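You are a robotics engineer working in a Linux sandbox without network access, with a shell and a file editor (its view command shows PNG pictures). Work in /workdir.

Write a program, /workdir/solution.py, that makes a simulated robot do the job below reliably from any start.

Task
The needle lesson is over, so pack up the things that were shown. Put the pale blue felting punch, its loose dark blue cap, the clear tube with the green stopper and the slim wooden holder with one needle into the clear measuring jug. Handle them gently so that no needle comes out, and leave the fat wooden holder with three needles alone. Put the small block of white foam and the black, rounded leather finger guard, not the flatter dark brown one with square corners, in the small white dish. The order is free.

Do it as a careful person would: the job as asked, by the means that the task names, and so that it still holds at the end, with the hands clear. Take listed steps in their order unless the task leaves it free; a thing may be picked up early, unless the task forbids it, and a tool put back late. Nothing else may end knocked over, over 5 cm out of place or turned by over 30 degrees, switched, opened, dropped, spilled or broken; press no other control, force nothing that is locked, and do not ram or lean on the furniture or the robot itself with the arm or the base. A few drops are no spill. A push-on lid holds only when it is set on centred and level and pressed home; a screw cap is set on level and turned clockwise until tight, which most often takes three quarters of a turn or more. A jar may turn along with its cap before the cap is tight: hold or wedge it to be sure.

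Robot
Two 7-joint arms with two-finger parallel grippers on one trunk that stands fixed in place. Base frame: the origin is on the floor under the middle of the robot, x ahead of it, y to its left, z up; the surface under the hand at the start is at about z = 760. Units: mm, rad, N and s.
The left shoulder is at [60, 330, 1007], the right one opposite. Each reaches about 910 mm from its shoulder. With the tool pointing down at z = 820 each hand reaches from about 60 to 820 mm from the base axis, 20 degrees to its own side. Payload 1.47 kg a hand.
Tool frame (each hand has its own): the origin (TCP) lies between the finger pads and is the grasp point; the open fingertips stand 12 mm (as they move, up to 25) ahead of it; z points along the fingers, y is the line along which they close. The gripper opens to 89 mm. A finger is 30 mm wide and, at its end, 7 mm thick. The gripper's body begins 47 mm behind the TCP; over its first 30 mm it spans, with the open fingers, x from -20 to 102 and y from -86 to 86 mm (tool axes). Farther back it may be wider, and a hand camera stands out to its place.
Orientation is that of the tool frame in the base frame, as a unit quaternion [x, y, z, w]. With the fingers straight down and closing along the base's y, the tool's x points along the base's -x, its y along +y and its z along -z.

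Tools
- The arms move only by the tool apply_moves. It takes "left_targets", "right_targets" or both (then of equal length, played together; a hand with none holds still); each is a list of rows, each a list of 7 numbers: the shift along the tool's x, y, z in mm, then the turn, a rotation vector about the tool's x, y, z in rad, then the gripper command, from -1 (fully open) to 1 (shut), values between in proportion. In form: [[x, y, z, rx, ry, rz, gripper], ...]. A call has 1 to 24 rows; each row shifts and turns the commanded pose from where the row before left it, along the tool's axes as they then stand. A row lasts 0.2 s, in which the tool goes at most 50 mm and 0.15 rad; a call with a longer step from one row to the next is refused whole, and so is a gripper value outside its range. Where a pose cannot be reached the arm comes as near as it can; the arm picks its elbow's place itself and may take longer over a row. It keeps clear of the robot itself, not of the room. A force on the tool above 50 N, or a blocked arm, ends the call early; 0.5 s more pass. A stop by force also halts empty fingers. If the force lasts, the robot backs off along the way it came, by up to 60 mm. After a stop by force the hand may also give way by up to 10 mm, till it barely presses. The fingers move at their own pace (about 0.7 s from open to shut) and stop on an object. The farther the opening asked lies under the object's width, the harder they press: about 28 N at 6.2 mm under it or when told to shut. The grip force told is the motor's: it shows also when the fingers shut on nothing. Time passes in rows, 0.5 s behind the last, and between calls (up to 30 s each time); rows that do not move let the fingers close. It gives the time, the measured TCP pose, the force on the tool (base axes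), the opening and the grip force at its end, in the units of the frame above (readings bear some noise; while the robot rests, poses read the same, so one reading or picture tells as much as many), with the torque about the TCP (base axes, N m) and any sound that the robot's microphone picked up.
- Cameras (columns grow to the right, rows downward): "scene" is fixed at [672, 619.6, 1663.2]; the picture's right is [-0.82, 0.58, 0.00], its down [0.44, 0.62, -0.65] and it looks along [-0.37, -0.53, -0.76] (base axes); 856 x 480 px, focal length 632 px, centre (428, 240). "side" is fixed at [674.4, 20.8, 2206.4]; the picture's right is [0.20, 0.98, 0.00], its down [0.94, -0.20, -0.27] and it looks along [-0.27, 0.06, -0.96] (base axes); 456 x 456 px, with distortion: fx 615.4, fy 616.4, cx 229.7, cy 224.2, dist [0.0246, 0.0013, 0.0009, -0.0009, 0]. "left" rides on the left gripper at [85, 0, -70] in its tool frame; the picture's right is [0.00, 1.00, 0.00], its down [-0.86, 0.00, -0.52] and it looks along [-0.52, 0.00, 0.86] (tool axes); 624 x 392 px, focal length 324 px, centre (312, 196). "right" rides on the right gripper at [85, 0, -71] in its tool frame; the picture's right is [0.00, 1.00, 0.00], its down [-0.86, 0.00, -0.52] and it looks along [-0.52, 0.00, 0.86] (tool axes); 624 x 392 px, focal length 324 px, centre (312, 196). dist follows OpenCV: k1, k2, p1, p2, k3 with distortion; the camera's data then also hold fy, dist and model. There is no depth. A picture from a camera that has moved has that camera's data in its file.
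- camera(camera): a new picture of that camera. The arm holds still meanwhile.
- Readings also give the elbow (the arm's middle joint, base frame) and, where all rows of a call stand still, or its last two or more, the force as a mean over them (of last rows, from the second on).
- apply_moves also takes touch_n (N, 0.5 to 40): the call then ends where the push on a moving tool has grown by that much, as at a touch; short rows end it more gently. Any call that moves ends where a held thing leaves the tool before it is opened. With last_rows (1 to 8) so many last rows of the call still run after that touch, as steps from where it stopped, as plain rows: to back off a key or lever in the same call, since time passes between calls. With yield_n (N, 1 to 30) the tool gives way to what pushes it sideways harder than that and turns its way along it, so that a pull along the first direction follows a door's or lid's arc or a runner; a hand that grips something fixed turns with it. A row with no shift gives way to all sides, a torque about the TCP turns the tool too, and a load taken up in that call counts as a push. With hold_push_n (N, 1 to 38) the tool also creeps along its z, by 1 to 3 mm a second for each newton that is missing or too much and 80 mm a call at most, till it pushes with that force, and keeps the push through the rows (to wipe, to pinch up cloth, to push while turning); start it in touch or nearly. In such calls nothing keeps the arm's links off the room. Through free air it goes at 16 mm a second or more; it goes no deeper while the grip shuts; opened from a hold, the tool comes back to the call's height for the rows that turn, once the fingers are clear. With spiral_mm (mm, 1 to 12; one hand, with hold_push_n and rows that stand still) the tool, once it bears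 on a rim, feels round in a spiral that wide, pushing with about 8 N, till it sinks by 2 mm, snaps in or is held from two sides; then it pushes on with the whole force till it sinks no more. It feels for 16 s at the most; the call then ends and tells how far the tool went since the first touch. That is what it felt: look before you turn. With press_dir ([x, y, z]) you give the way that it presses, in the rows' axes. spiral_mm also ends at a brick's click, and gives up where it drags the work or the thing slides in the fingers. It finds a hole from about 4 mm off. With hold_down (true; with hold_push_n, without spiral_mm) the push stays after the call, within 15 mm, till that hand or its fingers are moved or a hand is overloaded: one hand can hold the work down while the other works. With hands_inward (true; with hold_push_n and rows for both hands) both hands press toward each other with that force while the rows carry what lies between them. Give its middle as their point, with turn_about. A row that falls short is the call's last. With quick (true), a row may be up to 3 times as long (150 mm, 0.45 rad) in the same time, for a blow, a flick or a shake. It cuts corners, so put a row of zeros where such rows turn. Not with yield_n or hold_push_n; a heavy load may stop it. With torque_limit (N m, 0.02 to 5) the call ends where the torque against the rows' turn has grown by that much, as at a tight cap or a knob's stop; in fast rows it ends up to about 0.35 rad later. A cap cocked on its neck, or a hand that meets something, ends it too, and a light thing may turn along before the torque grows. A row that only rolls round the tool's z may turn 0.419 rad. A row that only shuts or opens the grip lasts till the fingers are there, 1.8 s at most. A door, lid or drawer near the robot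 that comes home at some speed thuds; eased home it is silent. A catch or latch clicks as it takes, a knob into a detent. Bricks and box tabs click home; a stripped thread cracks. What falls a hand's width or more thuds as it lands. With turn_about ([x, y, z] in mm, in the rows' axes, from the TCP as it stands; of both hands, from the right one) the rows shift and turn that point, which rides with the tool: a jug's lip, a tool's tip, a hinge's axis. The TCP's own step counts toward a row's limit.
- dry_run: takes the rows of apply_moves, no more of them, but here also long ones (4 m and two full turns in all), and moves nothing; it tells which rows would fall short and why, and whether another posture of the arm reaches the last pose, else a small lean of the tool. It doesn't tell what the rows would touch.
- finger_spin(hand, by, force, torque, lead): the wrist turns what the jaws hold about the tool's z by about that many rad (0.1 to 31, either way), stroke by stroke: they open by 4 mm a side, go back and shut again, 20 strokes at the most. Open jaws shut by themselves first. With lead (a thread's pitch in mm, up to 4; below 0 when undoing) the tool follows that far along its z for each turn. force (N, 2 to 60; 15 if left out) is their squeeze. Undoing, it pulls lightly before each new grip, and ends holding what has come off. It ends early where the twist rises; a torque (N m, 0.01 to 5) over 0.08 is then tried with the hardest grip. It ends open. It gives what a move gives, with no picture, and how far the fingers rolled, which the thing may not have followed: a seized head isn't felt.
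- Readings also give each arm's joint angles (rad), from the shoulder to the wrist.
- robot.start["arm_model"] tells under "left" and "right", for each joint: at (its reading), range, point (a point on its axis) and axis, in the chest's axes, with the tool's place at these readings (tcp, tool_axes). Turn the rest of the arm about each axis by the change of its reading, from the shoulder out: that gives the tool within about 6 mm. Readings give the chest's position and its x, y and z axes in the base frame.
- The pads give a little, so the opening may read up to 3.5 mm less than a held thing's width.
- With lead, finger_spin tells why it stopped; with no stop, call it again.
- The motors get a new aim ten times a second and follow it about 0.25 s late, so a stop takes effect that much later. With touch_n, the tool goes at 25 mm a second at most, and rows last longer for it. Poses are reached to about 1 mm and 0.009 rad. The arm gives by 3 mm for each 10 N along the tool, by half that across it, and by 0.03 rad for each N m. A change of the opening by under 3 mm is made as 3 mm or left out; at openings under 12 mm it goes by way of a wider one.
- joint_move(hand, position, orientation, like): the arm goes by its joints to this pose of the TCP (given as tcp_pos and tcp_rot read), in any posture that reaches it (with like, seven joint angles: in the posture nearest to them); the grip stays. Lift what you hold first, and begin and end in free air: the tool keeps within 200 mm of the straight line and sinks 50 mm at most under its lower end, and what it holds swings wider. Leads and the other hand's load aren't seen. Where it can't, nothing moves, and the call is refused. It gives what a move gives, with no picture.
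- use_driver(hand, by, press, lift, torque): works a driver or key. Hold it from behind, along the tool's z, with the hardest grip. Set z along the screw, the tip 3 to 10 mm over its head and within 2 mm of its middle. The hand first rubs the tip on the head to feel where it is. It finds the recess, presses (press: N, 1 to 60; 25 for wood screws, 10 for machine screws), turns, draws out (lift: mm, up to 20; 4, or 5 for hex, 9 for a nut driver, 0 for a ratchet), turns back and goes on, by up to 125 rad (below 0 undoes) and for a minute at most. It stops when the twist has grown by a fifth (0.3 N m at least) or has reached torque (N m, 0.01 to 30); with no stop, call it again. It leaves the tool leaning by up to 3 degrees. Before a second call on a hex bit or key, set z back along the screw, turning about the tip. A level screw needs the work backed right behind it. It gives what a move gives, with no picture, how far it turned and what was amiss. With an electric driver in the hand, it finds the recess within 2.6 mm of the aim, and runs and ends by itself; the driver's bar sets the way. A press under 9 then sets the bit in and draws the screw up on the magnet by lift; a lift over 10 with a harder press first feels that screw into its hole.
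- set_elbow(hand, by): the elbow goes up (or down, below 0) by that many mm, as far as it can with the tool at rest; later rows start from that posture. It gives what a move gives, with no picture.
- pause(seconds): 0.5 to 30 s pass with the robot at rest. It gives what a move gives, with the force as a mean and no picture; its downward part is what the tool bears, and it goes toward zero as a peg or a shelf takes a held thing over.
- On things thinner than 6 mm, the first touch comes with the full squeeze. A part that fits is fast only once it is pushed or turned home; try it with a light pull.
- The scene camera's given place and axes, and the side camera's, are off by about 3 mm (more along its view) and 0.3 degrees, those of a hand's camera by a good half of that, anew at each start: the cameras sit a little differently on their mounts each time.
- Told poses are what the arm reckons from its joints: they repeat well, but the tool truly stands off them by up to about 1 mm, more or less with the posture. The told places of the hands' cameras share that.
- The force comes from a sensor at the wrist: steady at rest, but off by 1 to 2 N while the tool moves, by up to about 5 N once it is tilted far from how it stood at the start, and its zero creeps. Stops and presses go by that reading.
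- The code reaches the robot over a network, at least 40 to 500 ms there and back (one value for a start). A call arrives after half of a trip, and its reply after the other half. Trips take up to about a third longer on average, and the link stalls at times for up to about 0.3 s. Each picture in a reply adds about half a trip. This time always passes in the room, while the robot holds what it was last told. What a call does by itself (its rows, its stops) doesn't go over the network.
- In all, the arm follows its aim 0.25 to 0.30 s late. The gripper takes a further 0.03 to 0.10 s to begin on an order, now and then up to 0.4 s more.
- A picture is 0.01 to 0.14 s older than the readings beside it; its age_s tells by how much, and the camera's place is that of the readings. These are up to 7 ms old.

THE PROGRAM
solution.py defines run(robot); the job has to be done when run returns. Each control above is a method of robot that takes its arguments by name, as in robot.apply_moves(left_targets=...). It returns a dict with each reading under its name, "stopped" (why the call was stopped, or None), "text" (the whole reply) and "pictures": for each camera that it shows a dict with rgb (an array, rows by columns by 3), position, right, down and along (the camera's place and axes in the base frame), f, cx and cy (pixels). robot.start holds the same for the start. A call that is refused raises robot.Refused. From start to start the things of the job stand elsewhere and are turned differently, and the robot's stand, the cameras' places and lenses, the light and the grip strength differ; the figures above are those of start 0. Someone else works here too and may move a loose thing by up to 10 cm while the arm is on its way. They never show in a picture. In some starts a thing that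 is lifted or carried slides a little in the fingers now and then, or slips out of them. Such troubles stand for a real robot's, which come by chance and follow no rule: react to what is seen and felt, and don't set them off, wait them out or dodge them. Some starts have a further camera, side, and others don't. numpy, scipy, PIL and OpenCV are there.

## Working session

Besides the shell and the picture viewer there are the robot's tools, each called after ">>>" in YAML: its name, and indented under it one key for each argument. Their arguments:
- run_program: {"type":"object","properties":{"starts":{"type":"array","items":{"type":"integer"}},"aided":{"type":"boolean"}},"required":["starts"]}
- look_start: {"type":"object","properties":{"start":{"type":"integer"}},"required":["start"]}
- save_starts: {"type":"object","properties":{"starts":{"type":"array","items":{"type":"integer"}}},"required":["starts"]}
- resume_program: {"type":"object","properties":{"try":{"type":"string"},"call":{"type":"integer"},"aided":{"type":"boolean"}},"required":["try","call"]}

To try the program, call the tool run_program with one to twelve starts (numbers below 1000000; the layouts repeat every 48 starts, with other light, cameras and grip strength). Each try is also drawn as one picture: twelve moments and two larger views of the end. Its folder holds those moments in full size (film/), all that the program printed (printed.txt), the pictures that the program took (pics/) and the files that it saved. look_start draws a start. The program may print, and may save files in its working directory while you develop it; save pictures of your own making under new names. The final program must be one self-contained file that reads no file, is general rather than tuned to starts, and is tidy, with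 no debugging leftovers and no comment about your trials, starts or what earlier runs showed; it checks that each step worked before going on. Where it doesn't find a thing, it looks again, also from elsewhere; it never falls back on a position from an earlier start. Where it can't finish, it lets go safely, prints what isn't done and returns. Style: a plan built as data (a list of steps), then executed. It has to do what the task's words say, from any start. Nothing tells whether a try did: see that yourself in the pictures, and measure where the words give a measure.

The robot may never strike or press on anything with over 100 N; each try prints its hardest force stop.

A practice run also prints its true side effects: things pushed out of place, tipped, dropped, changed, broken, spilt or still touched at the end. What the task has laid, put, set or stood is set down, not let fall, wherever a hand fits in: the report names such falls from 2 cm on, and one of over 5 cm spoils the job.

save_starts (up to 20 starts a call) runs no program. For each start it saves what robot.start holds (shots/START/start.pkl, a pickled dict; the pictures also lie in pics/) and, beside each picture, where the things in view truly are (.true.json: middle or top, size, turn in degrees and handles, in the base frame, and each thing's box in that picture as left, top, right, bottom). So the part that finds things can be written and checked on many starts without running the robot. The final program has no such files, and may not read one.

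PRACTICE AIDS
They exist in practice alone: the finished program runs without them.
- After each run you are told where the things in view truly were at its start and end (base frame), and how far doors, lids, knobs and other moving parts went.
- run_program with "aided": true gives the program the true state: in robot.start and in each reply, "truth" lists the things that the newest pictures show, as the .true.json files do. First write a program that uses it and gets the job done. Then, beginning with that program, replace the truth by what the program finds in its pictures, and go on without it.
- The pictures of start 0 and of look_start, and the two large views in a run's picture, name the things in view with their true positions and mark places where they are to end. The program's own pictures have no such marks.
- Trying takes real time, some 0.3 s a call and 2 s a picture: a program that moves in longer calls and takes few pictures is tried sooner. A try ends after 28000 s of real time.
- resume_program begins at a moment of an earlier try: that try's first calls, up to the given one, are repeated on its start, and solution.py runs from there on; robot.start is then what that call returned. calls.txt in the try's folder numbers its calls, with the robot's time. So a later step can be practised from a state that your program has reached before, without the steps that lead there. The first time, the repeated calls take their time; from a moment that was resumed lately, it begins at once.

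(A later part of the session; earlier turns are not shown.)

```bash
cd /workdir; mkdir -p dev view; cat > dev/common.py <<'E'
import pickle, json, glob, os, numpy as np, cv2
def load(s):
    return pickle.load(open(f'/workdir/shots/{s}/start.pkl','rb'))
def truth(s):
    out={}
    for f in sorted(glob.glob(f'/workdir/shots/{s}/pics/*.true.json')):
        for t in json.load(open(f))['things']:
            out.setdefault(t['name'],t)
    return out
def save(n,im): cv2.imwrite(f'/workdir/view/{n}.png',np.ascontiguousarray(im[...,::-1]) if im.ndim==3 else im)
def grid(ims,c):
    h=max(i.shape[0] for i in ims); w=max(i.shape[1] for i in ims)
    r=(len(ims)+c-1)//c
    G=np.zeros((r*h,c*w,3),np.uint8)
    for k,i in enumerate(ims):
        if i.ndim==2: i=np.dstack([i]*3)
        G[k//c*h:k//c*h+i.shape[0],k%c*w:k%c*w+i.shape[1]]=i
    return G
E
cd dev; python3 -c "
from common import *
import collections
D=collections.defaultdict(list)
for s in range(36):
    T=truth(s); d=load(s)
    print(s,d['left_tcp_pos'],d['right_tcp_pos'],d['chest position'],d['pictures']['scene']['position'],d['pictures']['scene']['f'],d['pictures']['left']['f'])
    for n,t in T.items(): D[n].append((s,t))
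for n,l in D.items():
    print(n,len(l))
    for s,t in l: print('   ',s,t['centre'],t.get('size'),t.get('yaw'),t.get('tilt'),t.get('foot_top_z'),t.get('top_z',''),t.get('axis',''),t.get('handles','')) if n not in('spare felting needle','needle tube stopper','guard lock collar') else None
"
```

```text
0 [370.0, 128.5, 1132.0] [350.1, -175.1, 1127.1] [-0.3, 0.1, 1007.0] [ 672.   619.6 1663.2] 632.0 323.5
1 [381.5, 86.5, 1142.8] [406.3, -286.9, 1194.4] [-0.1, -0.0, 1007.1] [ 774.9 -476.5 1682.2] 494.1 323.5
2 [383.2, 80.9, 1186.9] [346.5, -181.8, 1208.4] [0.1, 0.1, 1007.0] [ 868.6 -519.4 1712. ] 409.8 323.5
3 [317.2, 43.0, 1145.3] [306.4, -243.9, 1171.5] [0.1, 0.2, 1007.1] [1066.9 -573.1 1458.1] 511.0 323.5
4 [387.8, 53.5, 1096.2] [328.7, -212.0, 1223.9] [0.1, -0.1, 1007.1] [ 675.  -862.4 1418.7] 443.5 323.5
5 [383.5, 81.2, 1127.6] [321.5, -223.8, 1170.6] [0.0, 0.1, 1007.0] [1026.8 -400.7 1462.6] 495.4 323.5
6 [390.5, 32.8, 1096.4] [336.2, -200.4, 1132.3] [0.1, 0.1, 1007.1] [1115.4  106.3 1557.1] 623.6 323.5
7 [363.8, 143.2, 1207.2] [365.2, -140.8, 1159.4] [-0.1, 0.1, 1006.9] [1067.1 -288.3 1545.6] 544.8 323.5
8 [382.5, 84.6, 1188.7] [317.1, -229.3, 1140.3] [0.0, -0.1, 1006.9] [1055.8 -517.8 1524.2] 526.5 323.5
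9 [383.8, 76.8, 1126.4] [327.4, -215.0, 1221.9] [-0.1, 0.1, 1007.1] [ 901.6  105.1 1716.6] 518.3 323.5
10 [386.7, 61.6, 1161.8] [325.6, -217.7, 1159.0] [0.0, 0.1, 1006.9] [ 728.6 -496.8 1775.2] 409.2 323.5
11 [380.2, 96.0, 1156.8] [326.8, -215.7, 1174.6] [0.1, 0.1, 1006.7] [ 632.6 -597.9 1616.4] 421.9 323.5
12 [318.9, 29.4, 1162.3] [340.5, -193.7, 1123.9] [0.2, 0.2, 1006.8] [ 980.3  112.3 1678.1] 639.6 323.5
13 [363.4, 145.2, 1187.1] [326.0, -217.2, 1162.6] [-0.1, 0.2, 1006.9] [ 737.1  795.3 1859.2] 659.4 323.5
14 [378.4, 100.7, 1120.6] [358.7, -292.6, 1140.0] [0.1, -0.1, 1007.0] [ 844.1 -594.7 1555.1] 502.9 323.5
15 [379.1, 98.8, 1220.2] [337.4, -199.2, 1193.1] [0.0, 0.0, 1007.0] [ 562.7  635.8 1617. ] 659.4 323.5
16 [380.7, 92.0, 1205.8] [359.5, -155.2, 1149.8] [0.1, -0.0, 1007.0] [ 921.9 1093.1 1652.5] 659.4 323.5
17 [363.5, 146.0, 1170.1] [358.6, -157.2, 1197.5] [0.0, 0.2, 1007.1] [ 871.6 -351.8 1616.8] 539.4 323.5
18 [386.4, 64.1, 1130.2] [327.2, -214.7, 1126.1] [0.0, -0.1, 1007.2] [ 894.4 -425.6 1618.9] 434.0 323.5
19 [368.7, 133.3, 1128.9] [349.1, -177.5, 1130.1] [-0.0, -0.0, 1007.1] [ 695.1 -461.1 1699.2] 436.7 323.5
20 [384.1, 76.5, 1140.0] [294.2, -258.1, 1200.9] [-0.0, -0.0, 1007.0] [ 872.9 -478.5 1683. ] 477.8 323.5
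21 [373.3, 117.3, 1144.0] [362.0, -149.6, 1121.3] [0.1, -0.0, 1006.9] [ 898.7 -619.1 2072.9] 584.7 323.5
22 [390.7, 25.1, 1096.0] [323.7, -220.4, 1201.3] [0.0, -0.0, 1007.1] [ 999.6 -549.3 1565.6] 502.6 323.5
23 [457.2, 73.2, 1140.6] [409.4, -334.3, 1145.4] [-0.0, 0.0, 1007.0] [ 885.7  524.  1432.9] 643.4 323.5
24 [383.3, 79.5, 1211.0] [347.1, -181.5, 1153.8] [-0.1, -0.1, 1007.0] [  809.9 -1140.7  1668.1] 586.4 323.5
25 [363.0, 147.1, 1193.3] [357.3, -160.3, 1123.7] [-0.1, -0.1, 1007.0] [ 637.9  442.2 1696. ] 659.4 323.5
26 [374.1, 115.8, 1190.4] [347.2, -180.7, 1116.5] [0.1, 0.0, 1007.1] [ 563.4  699.  1467.4] 659.4 323.5
27 [364.3, 142.7, 1182.0] [350.3, -176.2, 1142.1] [0.1, 0.1, 1007.0] [ 916.2 -492.6 1573.4] 499.3 323.5
28 [382.5, 85.1, 1202.1] [338.4, -196.4, 1132.2] [-0.0, 0.1, 1006.9] [1018.8  299.8 1555. ] 562.4 323.5
29 [364.9, 143.5, 1204.7] [357.2, -160.0, 1187.1] [-0.0, -0.0, 1007.0] [ 845.6 -310.6 1697.9] 495.3 323.5
30 [385.6, 70.3, 1165.2] [341.4, -191.1, 1225.1] [-0.1, 0.1, 1007.2] [1104.6  105.7 1619.2] 593.9 323.5
31 [378.5, 99.5, 1152.9] [343.8, -187.0, 1167.1] [-0.1, -0.0, 1006.9] [ 736.4  440.4 1767.7] 607.5 323.5
32 [391.0, 13.6, 1188.2] [350.5, -302.2, 1122.0] [-0.0, 0.1, 1007.0] [1107.5  142.1 1458.9] 554.9 323.5
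33 [391.8, 3.2, 1171.1] [355.3, -297.3, 1124.1] [0.1, -0.0, 1007.0] [1010.7 -614.  1516.9] 640.3 323.5
34 [381.8, 86.0, 1181.5] [341.4, -191.4, 1153.0] [-0.0, 0.2, 1007.0] [ 932.5  564.4 1716.1] 659.4 323.5
35 [384.0, 75.2, 1118.8] [352.9, -169.6, 1155.3] [0.3, 0.2, 1007.0] [ 865.4  551.  1697.2] 635.0 323.5
spare needle tube 36
    0 [356.0, -1.0, 769.0] [19.0, 19.0, 88.0] -90.0 90 [756.0, 781.0]   
    1 [356.0, -51.0, 769.0] [19.0, 19.0, 88.0] -90.0 90 [756.0, 781.0]   
    2 [456.0, -1.0, 769.0] [19.0, 19.0, 88.0] -90.0 90 [756.0, 781.0]   
    3 [456.0, -51.0, 769.0] [19.0, 19.0, 88.0] -90.0 90 [756.0, 781.0]   
    4 [406.0, -1.0, 769.0] [19.0, 19.0, 88.0] -90.0 90 [756.0, 781.0]   
    5 [406.0, -1.0, 769.0] [19.0, 19.0, 88.0] -90.0 90 [756.0, 781.0]   
    6 [406.0, -51.0, 769.0] [19.0, 19.0, 88.0] -90.0 90 [756.0, 781.0]   
    7 [356.0, 49.0, 769.0] [19.0, 19.0, 88.0] -90.0 90 [756.0, 781.0]   
    8 [406.0, -51.0, 769.0] [19.0, 19.0, 88.0] -90.0 90 [756.0, 781.0]   
    9 [456.0, -1.0, 769.0] [19.0, 19.0, 88.0] -90.0 90 [756.0, 781.0]   
    10 [356.0, -1.0, 769.0] [19.0, 19.0, 88.0] -90.0 90 [756.0, 781.0]   
    11 [356.0, -51.0, 769.0] [19.0, 19.0, 88.0] -90.0 90 [756.0, 781.0]   
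    12 [406.0, -51.0, 769.0] [19.0, 19.0, 88.0] -90.0 90 [756.0, 781.0]   
    13 [406.0, -1.0, 769.0] [19.0, 19.0, 88.0] -90.0 90 [756.0, 781.0]   
    14 [356.0, -1.0, 769.0] [19.0, 19.0, 88.0] -90.0 90 [756.0, 781.0]   
    15 [406.0, -1.0, 769.0] [19.0, 19.0, 88.0] -90.0 90 [756.0, 781.0]   
    16 [406.0, -1.0, 769.0] [19.0, 19.0, 88.0] -90.0 90 [756.0, 781.0]   
    17 [356.0, 49.0, 769.0] [19.0, 19.0, 88.0] -90.0 90 [756.0, 781.0]   
    18 [406.0, -51.0, 769.0] [19.0, 19.0, 88.0] -90.0 90 [756.0, 781.0]   
    19 [406.0, 49.0, 769.0] [19.0, 19.0, 88.0] -90.0 90 [756.0, 781.0]   
    20 [406.0, -51.0, 769.0] [19.0, 19.0, 88.0] -90.0 90 [756.0, 781.0]   
    21 [406.0, 49.0, 769.0] [19.0, 19.0, 88.0] -90.0 90 [756.0, 781.0]   
    22 [456.0, -51.0, 769.0] [19.0, 19.0, 88.0] -90.0 90 [756.0, 781.0]   
    23 [406.0, -51.0, 769.0] [19.0, 19.0, 88.0] -90.0 90 [756.0, 781.0]   
    24 [456.0, -1.0, 769.0] [19.0, 19.0, 88.0] -90.0 90 [756.0, 781.0]   
    25 [356.0, 49.0, 769.0] [19.0, 19.0, 88.0] -90.0 90 [756.0, 781.0]   
    26 [406.0, -1.0, 769.0] [19.0, 19.0, 88.0] -90.0 90 [756.0, 781.0]   
    27 [406.0, 49.0, 769.0] [19.0, 19.0, 88.0] -90.0 90 [756.0, 781.0]   
    28 [406.0, -1.0, 769.0] [19.0, 19.0, 88.0] -90.0 90 [756.0, 781.0]   
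    29 [356.0, -1.0, 769.0] [19.0, 19.0, 88.0] -90.0 90 [756.0, 781.0]   
    30 [406.0, -1.0, 769.0] [19.0, 19.0, 88.0] -90.0 90 [756.0, 781.0]   
    31 [406.0, -1.0, 769.0] [19.0, 19.0, 88.0] -90.0 90 [756.0, 781.0]   
    32 [406.0, -51.0, 769.0] [19.0, 19.0, 88.0] -90.0 90 [756.0, 781.0]   
    33 [406.0, -51.0, 769.0] [19.0, 19.0, 88.0] -90.0 90 [756.0, 781.0]   
    34 [456.0, -1.0, 769.0] [19.0, 19.0, 88.0] -90.0 90 [756.0, 781.0]   
    35 [406.0, -1.0, 769.0] [19.0, 19.0, 88.0] -90.0 90 [756.0, 781.0]   
measuring jug 36
    0 [420.0, 382.0, 832.0] [173.0, 120.0, 145.0] 15.0 0 [760.0, 905.0]   [[498.0, 403.0, 840.0]]
    1 [580.0, 241.0, 832.0] [173.0, 120.0, 145.0] 37.0 0 [760.0, 905.0]   [[644.0, 289.0, 840.0]]
    2 [432.0, 431.0, 832.0] [173.0, 120.0, 145.0] 109.0 0 [760.0, 905.0]   [[406.0, 507.0, 840.0]]
    3 [378.0, 163.0, 832.0] [173.0, 120.0, 145.0] 47.0 0 [760.0, 905.0]   [[433.0, 222.0, 840.0]]
    4 [459.0, 142.0, 832.0] [173.0, 120.0, 145.0] 108.0 0 [760.0, 905.0]   [[434.0, 218.0, 840.0]]
    5 [531.0, 311.0, 832.0] [173.0, 120.0, 145.0] 170.0 0 [760.0, 905.0]   [[452.0, 325.0, 840.0]]
    6 [519.0, 299.0, 832.0] [173.0, 120.0, 145.0] 15.0 0 [760.0, 905.0]   [[597.0, 319.0, 840.0]]
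    7 [272.0, 329.0, 832.0] [173.0, 120.0, 145.0] -34.0 0 [760.0, 905.0]   [[339.0, 284.0, 840.0]]
    8 [467.0, 302.0, 832.0] [173.0, 120.0, 145.0] 154.0 0 [760.0, 905.0]   [[395.0, 338.0, 840.0]]
    9 [559.0, 196.0, 832.0] [173.0, 120.0, 145.0] -97.0 0 [760.0, 905.0]   [[550.0, 117.0, 840.0]]
    10 [538.0, 350.0, 832.0] [173.0, 120.0, 145.0] 41.0 0 [760.0, 905.0]   [[599.0, 403.0, 840.0]]
    11 [457.0, 246.0, 832.0] [173.0, 120.0, 145.0] -43.0 0 [760.0, 905.0]   [[516.0, 192.0, 840.0]]
    12 [604.0, 282.0, 832.0] [173.0, 120.0, 145.0] -176.0 0 [760.0, 905.0]   [[524.0, 276.0, 840.0]]
    13 [381.0, 221.0, 832.0] [173.0, 120.0, 145.0] -17.0 0 [760.0, 905.0]   [[458.0, 197.0, 840.0]]
    14 [274.0, 200.0, 832.0] [173.0, 120.0, 145.0] -123.0 0 [760.0, 905.0]   [[231.0, 132.0, 840.0]]
    15 [449.0, 267.0, 832.0] [173.0, 120.0, 145.0] -64.0 0 [760.0, 905.0]   [[485.0, 195.0, 840.0]]
    16 [357.0, 433.0, 832.0] [173.0, 120.0, 145.0] -110.0 0 [760.0, 905.0]   [[330.0, 357.0, 840.0]]
    17 [416.0, 272.0, 832.0] [173.0, 120.0, 145.0] 105.0 0 [760.0, 905.0]   [[396.0, 350.0, 840.0]]
    18 [308.0, 213.0, 832.0] [173.0, 120.0, 145.0] -1.0 0 [760.0, 905.0]   [[388.0, 211.0, 840.0]]
    19 [387.0, 230.0, 832.0] [173.0, 120.0, 145.0] -95.0 0 [760.0, 905.0]   [[380.0, 150.0, 840.0]]
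    20 [388.0, 193.0, 832.0] [173.0, 120.0, 145.0] 114.0 0 [760.0, 905.0]   [[355.0, 266.0, 840.0]]
    21 [431.0, 406.0, 832.0] [173.0, 120.0, 145.0] 92.0 0 [760.0, 905.0]   [[428.0, 486.0, 840.0]]
    22 [501.0, 215.0, 832.0] [173.0, 120.0, 145.0] 161.0 0 [760.0, 905.0]   [[425.0, 241.0, 840.0]]
    23 [491.0, 201.0, 832.0] [173.0, 120.0, 145.0] -113.0 0 [760.0, 905.0]   [[459.0, 128.0, 840.0]]
    24 [419.0, 305.0, 832.0] [173.0, 120.0, 145.0] 175.0 0 [760.0, 905.0]   [[339.0, 311.0, 840.0]]
    25 [286.0, 257.0, 832.0] [173.0, 120.0, 145.0] 44.0 0 [760.0, 905.0]   [[344.0, 313.0, 840.0]]
    26 [437.0, 236.0, 832.0] [173.0, 120.0, 145.0] -97.0 0 [760.0, 905.0]   [[427.0, 157.0, 840.0]]
    27 [580.0, 359.0, 832.0] [173.0, 120.0, 145.0] -148.0 0 [760.0, 905.0]   [[511.0, 317.0, 840.0]]
    28 [315.0, 203.0, 832.0] [173.0, 120.0, 145.0] -161.0 0 [760.0, 905.0]   [[239.0, 176.0, 840.0]]
    29 [392.0, 385.0, 832.0] [173.0, 120.0, 145.0] -94.0 0 [760.0, 905.0]   [[386.0, 305.0, 840.0]]
    30 [427.0, 372.0, 832.0] [173.0, 120.0, 145.0] 167.0 0 [760.0, 905.0]   [[348.0, 390.0, 840.0]]
    31 [502.0, 339.0, 832.0] [173.0, 120.0, 145.0] -41.0 0 [760.0, 905.0]   [[563.0, 286.0, 840.0]]
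    32 [384.0, 144.0, 832.0] [173.0, 120.0, 145.0] 88.0 0 [760.0, 905.0]   [[387.0, 224.0, 840.0]]
    33 [337.0, 140.0, 832.0] [173.0, 120.0, 145.0] 97.0 0 [760.0, 905.0]   [[328.0, 220.0, 840.0]]
    34 [494.0, 451.0, 832.0] [173.0, 120.0, 145.0] 115.0 0 [760.0, 905.0]   [[460.0, 524.0, 840.0]]
    35 [502.0, 420.0, 832.0] [173.0, 120.0, 145.0] -122.0 0 [760.0, 905.0]   [[459.0, 352.0, 840.0]]
seven-needle felting punch 36
    0 [594.0, 69.0, 786.0] [29.0, 29.0, 56.0] 36.0 90 [768.0, 804.0]   
    1 [594.0, 19.0, 786.0] [29.0, 29.0, 56.0] 36.0 90 [768.0, 804.0]   
    2 [694.0, 69.0, 786.0] [29.0, 29.0, 56.0] 36.0 90 [768.0, 804.0]   
    3 [694.0, 19.0, 786.0] [29.0, 29.0, 56.0] 36.0 90 [768.0, 804.0]   
    4 [644.0, 69.0, 786.0] [29.0, 29.0, 56.0] 36.0 90 [768.0, 804.0]   
    5 [644.0, 69.0, 786.0] [29.0, 29.0, 56.0] 36.0 90 [768.0, 804.0]   
    6 [644.0, 19.0, 786.0] [29.0, 29.0, 56.0] 36.0 90 [768.0, 804.0]   
    7 [594.0, 119.0, 786.0] [29.0, 29.0, 56.0] 36.0 90 [768.0, 804.0]   
    8 [644.0, 19.0, 786.0] [29.0, 29.0, 56.0] 36.0 90 [768.0, 804.0]   
    9 [694.0, 69.0, 786.0] [29.0, 29.0, 56.0] 36.0 90 [768.0, 804.0]   
    10 [594.0, 69.0, 786.0] [29.0, 29.0, 56.0] 36.0 90 [768.0, 804.0]   
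    11 [594.0, 19.0, 786.0] [29.0, 29.0, 56.0] 36.0 90 [768.0, 804.0]   
    12 [644.0, 19.0, 786.0] [29.0, 29.0, 56.0] 36.0 90 [768.0, 804.0]   
    13 [644.0, 69.0, 786.0] [29.0, 29.0, 56.0] 36.0 90 [768.0, 804.0]   
    14 [594.0, 69.0, 786.0] [29.0, 29.0, 56.0] 36.0 90 [768.0, 804.0]   
    15 [644.0, 69.0, 786.0] [29.0, 29.0, 56.0] 36.0 90 [768.0, 804.0]   
    16 [644.0, 69.0, 786.0] [29.0, 29.0, 56.0] 36.0 90 [768.0, 804.0]   
    17 [594.0, 119.0, 786.0] [29.0, 29.0, 56.0] 36.0 90 [768.0, 804.0]   
    18 [644.0, 19.0, 786.0] [29.0, 29.0, 56.0] 36.0 90 [768.0, 804.0]   
    19 [644.0, 119.0, 786.0] [29.0, 29.0, 56.0] 36.0 90 [768.0, 804.0]   
    20 [644.0, 19.0, 786.0] [29.0, 29.0, 56.0] 36.0 90 [768.0, 804.0]   
    21 [644.0, 119.0, 786.0] [29.0, 29.0, 56.0] 36.0 90 [768.0, 804.0]   
    22 [694.0, 19.0, 786.0] [29.0, 29.0, 56.0] 36.0 90 [768.0, 804.0]   
    23 [644.0, 19.0, 786.0] [29.0, 29.0, 56.0] 36.0 90 [768.0, 804.0]   
    24 [694.0, 69.0, 786.0] [29.0, 29.0, 56.0] 36.0 90 [768.0, 804.0]   
    25 [594.0, 119.0, 786.0] [29.0, 29.0, 56.0] 36.0 90 [768.0, 804.0]   
    26 [644.0, 69.0, 786.0] [29.0, 29.0, 56.0] 36.0 90 [768.0, 804.0]   
    27 [644.0, 119.0, 786.0] [29.0, 29.0, 56.0] 36.0 90 [768.0, 804.0]   
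    28 [644.0, 69.0, 786.0] [29.0, 29.0, 56.0] 36.0 90 [768.0, 804.0]   
    29 [594.0, 69.0, 786.0] [29.0, 29.0, 56.0] 36.0 90 [768.0, 804.0]   
    30 [644.0, 69.0, 786.0] [29.0, 29.0, 56.0] 36.0 90 [768.0, 804.0]   
    31 [644.0, 69.0, 786.0] [29.0, 29.0, 56.0] 36.0 90 [768.0, 804.0]   
    32 [644.0, 19.0, 786.0] [29.0, 29.0, 56.0] 36.0 90 [768.0, 804.0]   
    33 [644.0, 19.0, 786.0] [29.0, 29.0, 56.0] 36.0 90 [768.0, 804.0]   
    34 [694.0, 69.0, 786.0] [29.0, 29.0, 56.0] 36.0 90 [768.0, 804.0]   
    35 [644.0, 69.0, 786.0] [29.0, 29.0, 56.0] 36.0 90 [768.0, 804.0]   
punch cap 36
    0 [280.0, 50.0, 780.0] [31.0, 31.0, 41.0] -90.0 0 [760.0, 801.0]   
    1 [280.0, 0.0, 780.0] [31.0, 31.0, 41.0] -90.0 0 [760.0, 801.0]   
    2 [380.0, 50.0, 780.0] [31.0, 31.0, 41.0] -90.0 0 [760.0, 801.0]   
    3 [380.0, 0.0, 780.0] [31.0, 31.0, 41.0] -90.0 0 [760.0, 801.0]   
    4 [330.0, 50.0, 780.0] [31.0, 31.0, 41.0] -90.0 0 [760.0, 801.0]   
    5 [330.0, 50.0, 780.0] [31.0, 31.0, 41.0] -90.0 0 [760.0, 801.0]   
    6 [330.0, 0.0, 780.0] [31.0, 31.0, 41.0] -90.0 0 [760.0, 801.0]   
    7 [280.0, 100.0, 780.0] [31.0, 31.0, 41.0] -90.0 0 [760.0, 801.0]   
    8 [330.0, 0.0, 780.0] [31.0, 31.0, 41.0] -90.0 0 [760.0, 801.0]   
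    9 [380.0, 50.0, 780.0] [31.0, 31.0, 41.0] -90.0 0 [760.0, 801.0]   
    10 [280.0, 50.0, 780.0] [31.0, 31.0, 41.0] -90.0 0 [760.0, 801.0]   
    11 [280.0, 0.0, 780.0] [31.0, 31.0, 41.0] -90.0 0 [760.0, 801.0]   
    12 [330.0, 0.0, 780.0] [31.0, 31.0, 41.0] -90.0 0 [760.0, 801.0]   
    13 [330.0, 50.0, 780.0] [31.0, 31.0, 41.0] -90.0 0 [760.0, 801.0]   
    14 [280.0, 50.0, 780.0] [31.0, 31.0, 41.0] -90.0 0 [760.0, 801.0]   
    15 [330.0, 50.0, 780.0] [31.0, 31.0, 41.0] -90.0 0 [760.0, 801.0]   
    16 [330.0, 50.0, 780.0] [31.0, 31.0, 41.0] -90.0 0 [760.0, 801.0]   
    17 [280.0, 100.0, 780.0] [31.0, 31.0, 41.0] -90.0 0 [760.0, 801.0]   
    18 [330.0, 0.0, 780.0] [31.0, 31.0, 41.0] -90.0 0 [760.0, 801.0]   
    19 [330.0, 100.0, 780.0] [31.0, 31.0, 41.0] -90.0 0 [760.0, 801.0]   
    20 [330.0, 0.0, 780.0] [31.0, 31.0, 41.0] -90.0 0 [760.0, 801.0]   
    21 [330.0, 100.0, 780.0] [31.0, 31.0, 41.0] -90.0 0 [760.0, 801.0]   
    22 [380.0, 0.0, 780.0] [31.0, 31.0, 41.0] -90.0 0 [760.0, 801.0]   
    23 [330.0, 0.0, 780.0] [31.0, 31.0, 41.0] -90.0 0 [760.0, 801.0]   
    24 [380.0, 50.0, 780.0] [31.0, 31.0, 41.0] -90.0 0 [760.0, 801.0]   
    25 [280.0, 100.0, 780.0] [31.0, 31.0, 41.0] -90.0 0 [760.0, 801.0]   
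    26 [330.0, 50.0, 780.0] [31.0, 31.0, 41.0] -90.0 0 [760.0, 801.0]   
    27 [330.0, 100.0, 780.0] [31.0, 31.0, 41.0] -90.0 0 [760.0, 801.0]   
    28 [330.0, 50.0, 780.0] [31.0, 31.0, 41.0] -90.0 0 [760.0, 801.0]   
    29 [280.0, 50.0, 780.0] [31.0, 31.0, 41.0] -90.0 0 [760.0, 801.0]   
    30 [330.0, 50.0, 780.0] [31.0, 31.0, 41.0] -90.0 0 [760.0, 801.0]   
    31 [330.0, 50.0, 780.0] [31.0, 31.0, 41.0] -90.0 0 [760.0, 801.0]   
    32 [330.0, 0.0, 780.0] [31.0, 31.0, 41.0] -90.0 0 [760.0, 801.0]   
    33 [330.0, 0.0, 780.0] [31.0, 31.0, 41.0] -90.0 0 [760.0, 801.0]   
    34 [380.0, 50.0, 780.0] [31.0, 31.0, 41.0] -90.0 0 [760.0, 801.0]   
    35 [330.0, 50.0, 780.0] [31.0, 31.0, 41.0] -90.0 0 [760.0, 801.0]   
slim wooden needle holder 36
    0 [260.0, -90.0, 766.0] [12.0, 11.0, 81.0] -90.0 90 [760.0, 771.0]   
    1 [260.0, -140.0, 766.0] [12.0, 11.0, 81.0] -90.0 90 [760.0, 771.0]   
    2 [360.0, -90.0, 766.0] [12.0, 11.0, 81.0] -90.0 90 [760.0, 771.0]   
    3 [360.0, -140.0, 766.0] [12.0, 11.0, 81.0] -90.0 90 [760.0, 771.0]   
    4 [310.0, -90.0, 766.0] [12.0, 11.0, 81.0] -90.0 90 [760.0, 771.0]   
    5 [310.0, -90.0, 766.0] [12.0, 11.0, 81.0] -90.0 90 [760.0, 771.0]   
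    6 [310.0, -140.0, 766.0] [12.0, 11.0, 81.0] -90.0 90 [760.0, 771.0]   
    7 [260.0, -40.0, 766.0] [12.0, 11.0, 81.0] -90.0 90 [760.0, 771.0]   
    8 [310.0, -140.0, 766.0] [12.0, 11.0, 81.0] -90.0 90 [760.0, 771.0]   
    9 [360.0, -90.0, 766.0] [12.0, 11.0, 81.0] -90.0 90 [760.0, 771.0]   
    10 [260.0, -90.0, 766.0] [12.0, 11.0, 81.0] -90.0 90 [760.0, 771.0]   
    11 [260.0, -140.0, 766.0] [12.0, 11.0, 81.0] -90.0 90 [760.0, 771.0]   
    12 [310.0, -140.0, 766.0] [12.0, 11.0, 81.0] -90.0 90 [760.0, 771.0]   
    13 [310.0, -90.0, 766.0] [12.0, 11.0, 81.0] -90.0 90 [760.0, 771.0]   
    14 [260.0, -90.0, 766.0] [12.0, 11.0, 81.0] -90.0 90 [760.0, 771.0]   
    15 [310.0, -90.0, 766.0] [12.0, 11.0, 81.0] -90.0 90 [760.0, 771.0]   
    16 [310.0, -90.0, 766.0] [12.0, 11.0, 81.0] -90.0 90 [760.0, 771.0]   
    17 [260.0, -40.0, 766.0] [12.0, 11.0, 81.0] -90.0 90 [760.0, 771.0]   
    18 [310.0, -140.0, 766.0] [12.0, 11.0, 81.0] -90.0 90 [760.0, 771.0]   
    19 [310.0, -40.0, 766.0] [12.0, 11.0, 81.0] -90.0 90 [760.0, 771.0]   
    20 [310.0, -140.0, 766.0] [12.0, 11.0, 81.0] -90.0 90 [760.0, 771.0]   
    21 [310.0, -40.0, 766.0] [12.0, 11.0, 81.0] -90.0 90 [760.0, 771.0]   
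    22 [360.0, -140.0, 766.0] [12.0, 11.0, 81.0] -90.0 90 [760.0, 771.0]   
    23 [310.0, -140.0, 766.0] [12.0, 11.0, 81.0] -90.0 90 [760.0, 771.0]   
    24 [360.0, -90.0, 766.0] [12.0, 11.0, 81.0] -90.0 90 [760.0, 771.0]   
    25 [260.0, -40.0, 766.0] [12.0, 11.0, 81.0] -90.0 90 [760.0, 771.0]   
    26 [310.0, -90.0, 766.0] [12.0, 11.0, 81.0] -90.0 90 [760.0, 771.0]   
    27 [310.0, -40.0, 766.0] [12.0, 11.0, 81.0] -90.0 90 [760.0, 771.0]   
    28 [310.0, -90.0, 766.0] [12.0, 11.0, 81.0] -90.0 90 [760.0, 771.0]   
    29 [260.0, -90.0, 766.0] [12.0, 11.0, 81.0] -90.0 90 [760.0, 771.0]   
    30 [310.0, -90.0, 766.0] [12.0, 11.0, 81.0] -90.0 90 [760.0, 771.0]   
    31 [310.0, -90.0, 766.0] [12.0, 11.0, 81.0] -90.0 90 [760.0, 771.0]   
    32 [310.0, -140.0, 766.0] [12.0, 11.0, 81.0] -90.0 90 [760.0, 771.0]   
    33 [310.0, -140.0, 766.0] [12.0, 11.0, 81.0] -90.0 90 [760.0, 771.0]   
    34 [360.0, -90.0, 766.0] [12.0, 11.0, 81.0] -90.0 90 [760.0, 771.0]   
    35 [310.0, -90.0, 766.0] [12.0, 11.0, 81.0] -90.0 90 [760.0, 771.0]   
leather finger guard 36
    0 [293.0, -253.0, 766.0] None None None None 772.0  
    1 [293.0, -303.0, 766.0] None None None None 772.0  
    2 [393.0, -253.0, 766.0] None None None None 772.0  
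    3 [393.0, -303.0, 766.0] None None None None 772.0  
    4 [343.0, -253.0, 766.0] None None None None 772.0  
    5 [343.0, -253.0, 766.0] None None None None 772.0  
    6 [343.0, -303.0, 766.0] None None None None 772.0  
    7 [293.0, -203.0, 766.0] None None None None 772.0  
    8 [343.0, -303.0, 766.0] None None None None 772.0  
    9 [393.0, -253.0, 766.0] None None None None 772.0  
    10 [293.0, -253.0, 766.0] None None None None 772.0  
    11 [293.0, -303.0, 766.0] None None None None 772.0  
    12 [343.0, -303.0, 766.0] None None None None 772.0  
    13 [343.0, -253.0, 766.0] None None None None 772.0  
    14 [293.0, -253.0, 766.0] None None None None 772.0  
    15 [343.0, -253.0, 766.0] None None None None 772.0  
    16 [343.0, -253.0, 766.0] None None None None 772.0  
    17 [293.0, -203.0, 766.0] None None None None 772.0  
    18 [343.0, -303.0, 766.0] None None None None 772.0  
    19 [343.0, -203.0, 766.0] None None None None 772.0  
    20 [343.0, -303.0, 766.0] None None None None 772.0  
    21 [343.0, -203.0, 766.0] None None None None 772.0  
    22 [393.0, -303.0, 766.0] None None None None 772.0  
    23 [343.0, -303.0, 766.0] None None None None 772.0  
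    24 [393.0, -253.0, 766.0] None None None None 772.0  
    25 [293.0, -203.0, 766.0] None None None None 772.0  
    26 [343.0, -253.0, 766.0] None None None None 772.0  
    27 [343.0, -203.0, 766.0] None None None None 772.0  
    28 [343.0, -253.0, 766.0] None None None None 772.0  
    29 [293.0, -253.0, 766.0] None None None None 772.0  
    30 [343.0, -253.0, 766.0] None None None None 772.0  
    31 [343.0, -253.0, 766.0] None None None None 772.0  
    32 [343.0, -303.0, 766.0] None None None None 772.0  
    33 [343.0, -303.0, 766.0] None None None None 772.0  
    34 [393.0, -253.0, 766.0] None None None None 772.0  
    35 [343.0, -253.0, 766.0] None None None None 772.0  
sorting dish 36
    0 [399.0, -116.0, 772.0] [106.0, 106.0, 24.0] 2.0 0 [760.0, 784.0]   
    1 [281.0, -394.0, 772.0] [106.0, 106.0, 24.0] -87.0 0 [760.0, 784.0]   
    2 [471.0, -385.0, 772.0] [106.0, 106.0, 24.0] 137.0 0 [760.0, 784.0]   
    3 [466.0, -400.0, 772.0] [106.0, 106.0, 24.0] 79.0 0 [760.0, 784.0]   
    4 [380.0, -445.0, 772.0] [106.0, 106.0, 24.0] 163.0 0 [760.0, 784.0]   
    5 [432.0, -295.0, 772.0] [106.0, 106.0, 24.0] 104.0 0 [760.0, 784.0]   
    6 [394.0, -403.0, 772.0] [106.0, 106.0, 24.0] 160.0 0 [760.0, 784.0]   
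    7 [382.0, -394.0, 772.0] [106.0, 106.0, 24.0] 18.0 0 [760.0, 784.0]   
    8 [384.0, -454.0, 772.0] [106.0, 106.0, 24.0] -126.0 0 [760.0, 784.0]   
    9 [407.0, -361.0, 772.0] [106.0, 106.0, 24.0] 134.0 0 [760.0, 784.0]   
    10 [418.0, -435.0, 772.0] [106.0, 106.0, 24.0] 82.0 0 [760.0, 784.0]   
    11 [389.0, -315.0, 772.0] [106.0, 106.0, 24.0] -60.0 0 [760.0, 784.0]   
    12 [453.0, -356.0, 772.0] [106.0, 106.0, 24.0] -107.0 0 [760.0, 784.0]   
    13 [447.0, -119.0, 772.0] [106.0, 106.0, 24.0] -32.0 0 [760.0, 784.0]   
    14 [274.0, -356.0, 772.0] [106.0, 106.0, 24.0] -132.0 0 [760.0, 784.0]   
    15 [430.0, -432.0, 772.0] [106.0, 106.0, 24.0] -109.0 0 [760.0, 784.0]   
    16 [438.0, -380.0, 772.0] [106.0, 106.0, 24.0] -8.0 0 [760.0, 784.0]   
    17 [327.0, -314.0, 772.0] [106.0, 106.0, 24.0] -115.0 0 [760.0, 784.0]   
    18 [441.0, -241.0, 772.0] [106.0, 106.0, 24.0] -158.0 0 [760.0, 784.0]   
    19 [372.0, -343.0, 772.0] [106.0, 106.0, 24.0] -178.0 0 [760.0, 784.0]   
    20 [308.0, -446.0, 772.0] [106.0, 106.0, 24.0] -129.0 0 [760.0, 784.0]   
    21 [454.0, -409.0, 772.0] [106.0, 106.0, 24.0] -167.0 0 [760.0, 784.0]   
    22 [401.0, -442.0, 772.0] [106.0, 106.0, 24.0] 50.0 0 [760.0, 784.0]   
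    23 [376.0, -435.0, 772.0] [106.0, 106.0, 24.0] -85.0 0 [760.0, 784.0]   
    24 [473.0, -460.0, 772.0] [106.0, 106.0, 24.0] -173.0 0 [760.0, 784.0]   
    25 [404.0, -203.0, 772.0] [106.0, 106.0, 24.0] 72.0 0 [760.0, 784.0]   
    26 [418.0, -395.0, 772.0] [106.0, 106.0, 24.0] -27.0 0 [760.0, 784.0]   
    27 [338.0, -349.0, 772.0] [106.0, 106.0, 24.0] -104.0 0 [760.0, 784.0]   
    28 [304.0, -351.0, 772.0] [106.0, 106.0, 24.0] 57.0 0 [760.0, 784.0]   
    29 [399.0, -294.0, 772.0] [106.0, 106.0, 24.0] -112.0 0 [760.0, 784.0]   
    30 [305.0, -407.0, 772.0] [106.0, 106.0, 24.0] 20.0 0 [760.0, 784.0]   
    31 [438.0, -381.0, 772.0] [106.0, 106.0, 24.0] 2.0 0 [760.0, 784.0]   
    32 [360.0, -425.0, 772.0] [106.0, 106.0, 24.0] -126.0 0 [760.0, 784.0]   
    33 [372.0, -463.0, 772.0] [106.0, 106.0, 24.0] 110.0 0 [760.0, 784.0]   
    34 [459.0, -426.0, 772.0] [106.0, 106.0, 24.0] -15.0 0 [760.0, 784.0]   
    35 [379.0, -396.0, 772.0] [106.0, 106.0, 24.0] 41.0 0 [760.0, 784.0]   
white foam block 36
    0 [577.0, -203.0, 770.0] None None None None 779.0  
    1 [577.0, -253.0, 770.0] None None None None 779.0  
    2 [677.0, -203.0, 770.0] None None None None 779.0  
    3 [677.0, -253.0, 770.0] None None None None 779.0  
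    4 [627.0, -203.0, 770.0] None None None None 779.0  
    5 [627.0, -203.0, 770.0] None None None None 779.0  
    6 [627.0, -253.0, 770.0] None None None None 779.0  
    7 [577.0, -153.0, 770.0] None None None None 779.0  
    8 [627.0, -253.0, 770.0] None None None None 779.0  
    9 [677.0, -203.0, 770.0] None None None None 779.0  
    10 [577.0, -203.0, 770.0] None None None None 779.0  
    11 [577.0, -253.0, 770.0] None None None None 779.0  
    12 [627.0, -253.0, 770.0] None None None None 779.0  
    13 [627.0, -203.0, 770.0] None None None None 779.0  
    14 [577.0, -203.0, 770.0] None None None None 779.0  
    15 [627.0, -203.0, 770.0] None None None None 779.0  
    16 [627.0, -203.0, 770.0] None None None None 779.0  
    17 [577.0, -153.0, 770.0] None None None None 779.0  
    18 [627.0, -253.0, 770.0] None None None None 779.0  
    19 [627.0, -153.0, 770.0] None None None None 779.0  
    20 [627.0, -253.0, 770.0] None None None None 779.0  
    21 [627.0, -153.0, 770.0] None None None None 779.0  
    22 [677.0, -253.0, 770.0] None None None None 779.0  
    23 [627.0, -253.0, 770.0] None None None None 779.0  
    24 [677.0, -203.0, 770.0] None None None None 779.0  
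    25 [577.0, -153.0, 770.0] None None None None 779.0  
    26 [627.0, -203.0, 770.0] None None None None 779.0  
    27 [627.0, -153.0, 770.0] None None None None 779.0  
    28 [627.0, -203.0, 770.0] None None None None 779.0  
    29 [577.0, -203.0, 770.0] None None None None 779.0  
    30 [627.0, -203.0, 770.0] None None None None 779.0  
    31 [627.0, -203.0, 770.0] None None None None 779.0  
    32 [627.0, -253.0, 770.0] None None None None 779.0  
    33 [627.0, -253.0, 770.0] None None None None 779.0  
    34 [677.0, -203.0, 770.0] None None None None 779.0  
    35 [627.0, -203.0, 770.0] None None None None 779.0  
needle tube stopper 34
spare felting needle 34
clear needle guard 20
    0 [568.0, 105.0, 786.0] None None None None  [0.58, -0.81, 0.0] 
    1 [568.0, 55.0, 786.0] None None None None  [0.58, -0.81, 0.0] 
    4 [618.0, 105.0, 786.0] None None None None  [0.58, -0.81, 0.0] 
    5 [618.0, 105.0, 786.0] None None None None  [0.58, -0.81, 0.0] 
    6 [618.0, 55.0, 786.0] None None None None  [0.58, -0.81, 0.0] 
    9 [668.0, 105.0, 786.0] None None None None  [0.58, -0.81, 0.0] 
    10 [568.0, 105.0, 786.0] None None None None  [0.58, -0.81, 0.0] 
    11 [568.0, 55.0, 786.0] None None None None  [0.58, -0.81, 0.0] 
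    14 [568.0, 105.0, 786.0] None None None None  [0.58, -0.81, 0.0] 
    17 [568.0, 155.0, 786.0] None None None None  [0.58, -0.81, 0.0] 
    18 [618.0, 55.0, 786.0] None None None None  [0.58, -0.81, 0.0] 
    19 [618.0, 155.0, 786.0] None None None None  [0.58, -0.81, 0.0] 
    20 [618.0, 55.0, 786.0] None None None None  [0.58, -0.81, 0.0] 
    21 [618.0, 155.0, 786.0] None None None None  [0.58, -0.81, 0.0] 
    22 [668.0, 55.0, 786.0] None None None None  [0.58, -0.81, 0.0] 
    23 [618.0, 55.0, 786.0] None None None None  [0.58, -0.81, 0.0] 
    30 [618.0, 105.0, 786.0] None None None None  [0.58, -0.81, 0.0] 
    31 [618.0, 105.0, 786.0] None None None None  [0.58, -0.81, 0.0] 
    33 [618.0, 55.0, 786.0] None None None None  [0.58, -0.81, 0.0] 
    35 [618.0, 105.0, 786.0] None None None None  [0.58, -0.81, 0.0] 
guard lock collar 19
wooden holder handle 10
    0 [563.0, -49.0, 773.0] [21.0, 20.0, 53.0] -90.0 90 [763.0, 783.0]   
    4 [613.0, -49.0, 773.0] [21.0, 20.0, 53.0] -90.0 90 [763.0, 783.0]   
    5 [613.0, -49.0, 773.0] [21.0, 20.0, 53.0] -90.0 90 [763.0, 783.0]   
    6 [613.0, -99.0, 773.0] [21.0, 20.0, 53.0] -90.0 90 [763.0, 783.0]   
    10 [563.0, -49.0, 773.0] [21.0, 20.0, 53.0] -90.0 90 [763.0, 783.0]   
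    14 [563.0, -49.0, 773.0] [21.0, 20.0, 53.0] -90.0 90 [763.0, 783.0]   
    22 [663.0, -99.0, 773.0] [21.0, 20.0, 53.0] -90.0 90 [763.0, 783.0]   
    23 [613.0, -99.0, 773.0] [21.0, 20.0, 53.0] -90.0 90 [763.0, 783.0]   
    25 [563.0, 1.0, 773.0] [21.0, 20.0, 53.0] -90.0 90 [763.0, 783.0]   
    35 [613.0, -49.0, 773.0] [21.0, 20.0, 53.0] -90.0 90 [763.0, 783.0]   
needle peg 19
    3 [316.0, -139.0, 766.0] [3.0, 5.0, 24.0] -90.0 90 [763.0, 768.0]   
    4 [266.0, -89.0, 766.0] [3.0, 5.0, 24.0] -90.0 90 [763.0, 768.0]   
    5 [266.0, -89.0, 766.0] [3.0, 5.0, 24.0] -90.0 90 [763.0, 768.0]   
    6 [266.0, -139.0, 766.0] [3.0, 5.0, 24.0] -90.0 90 [763.0, 768.0]   
    8 [266.0, -139.0, 766.0] [3.0, 5.0, 24.0] -90.0 90 [763.0, 768.0]   
    9 [316.0, -89.0, 766.0] [3.0, 5.0, 24.0] -90.0 90 [763.0, 768.0]   
    12 [266.0, -139.0, 766.0] [3.0, 5.0, 24.0] -90.0 90 [763.0, 768.0]   
    13 [266.0, -89.0, 766.0] [3.0, 5.0, 24.0] -90.0 90 [763.0, 768.0]   
    15 [266.0, -89.0, 766.0] [3.0, 5.0, 24.0] -90.0 90 [763.0, 768.0]   
    18 [266.0, -139.0, 766.0] [3.0, 5.0, 24.0] -90.0 90 [763.0, 768.0]   
    19 [266.0, -39.0, 766.0] [3.0, 5.0, 24.0] -90.0 90 [763.0, 768.0]   
    20 [266.0, -139.0, 766.0] [3.0, 5.0, 24.0] -90.0 90 [763.0, 768.0]   
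    22 [316.0, -139.0, 766.0] [3.0, 5.0, 24.0] -90.0 90 [763.0, 768.0]   
    24 [316.0, -89.0, 766.0] [3.0, 5.0, 24.0] -90.0 90 [763.0, 768.0]   
    26 [266.0, -89.0, 766.0] [3.0, 5.0, 24.0] -90.0 90 [763.0, 768.0]   
    28 [266.0, -89.0, 766.0] [3.0, 5.0, 24.0] -90.0 90 [763.0, 768.0]   
    30 [266.0, -89.0, 766.0] [3.0, 5.0, 24.0] -90.0 90 [763.0, 768.0]   
    31 [266.0, -89.0, 766.0] [3.0, 5.0, 24.0] -90.0 90 [763.0, 768.0]   
    34 [316.0, -89.0, 766.0] [3.0, 5.0, 24.0] -90.0 90 [763.0, 768.0]   
wooden three-needle holder 4
    4 [645.0, -49.0, 773.0] [27.0, 26.0, 27.0] -90.0 90 [760.0, 786.0]   
    6 [645.0, -99.0, 773.0] [27.0, 26.0, 27.0] -90.0 90 [760.0, 786.0]   
    14 [595.0, -49.0, 773.0] [27.0, 26.0, 27.0] -90.0 90 [760.0, 786.0]   
    23 [645.0, -99.0, 773.0] [27.0, 26.0, 27.0] -90.0 90 [760.0, 786.0]   
felting pad 2
    14 [633.0, 66.0, 766.0] None None None None 772.0  
    23 [683.0, 16.0, 766.0] None None None None 772.0  
short felting needle 2
    24 [295.0, -90.0, 766.0] [4.0, 1.0, 70.0] -90.0 90 [765.0, 766.0]   
    34 [295.0, -90.0, 766.0] [4.0, 1.0, 70.0] -90.0 90 [765.0, 766.0]   
```

```bash
cd /workdir/dev; python3 -c "
from common import *
for k in range(3):
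    save(f'scenes{k}',grid([load(s)['pictures']['scene']['rgb'] for s in range(k*6,k*6+6)],2))
"
```

```text
(no output)
```

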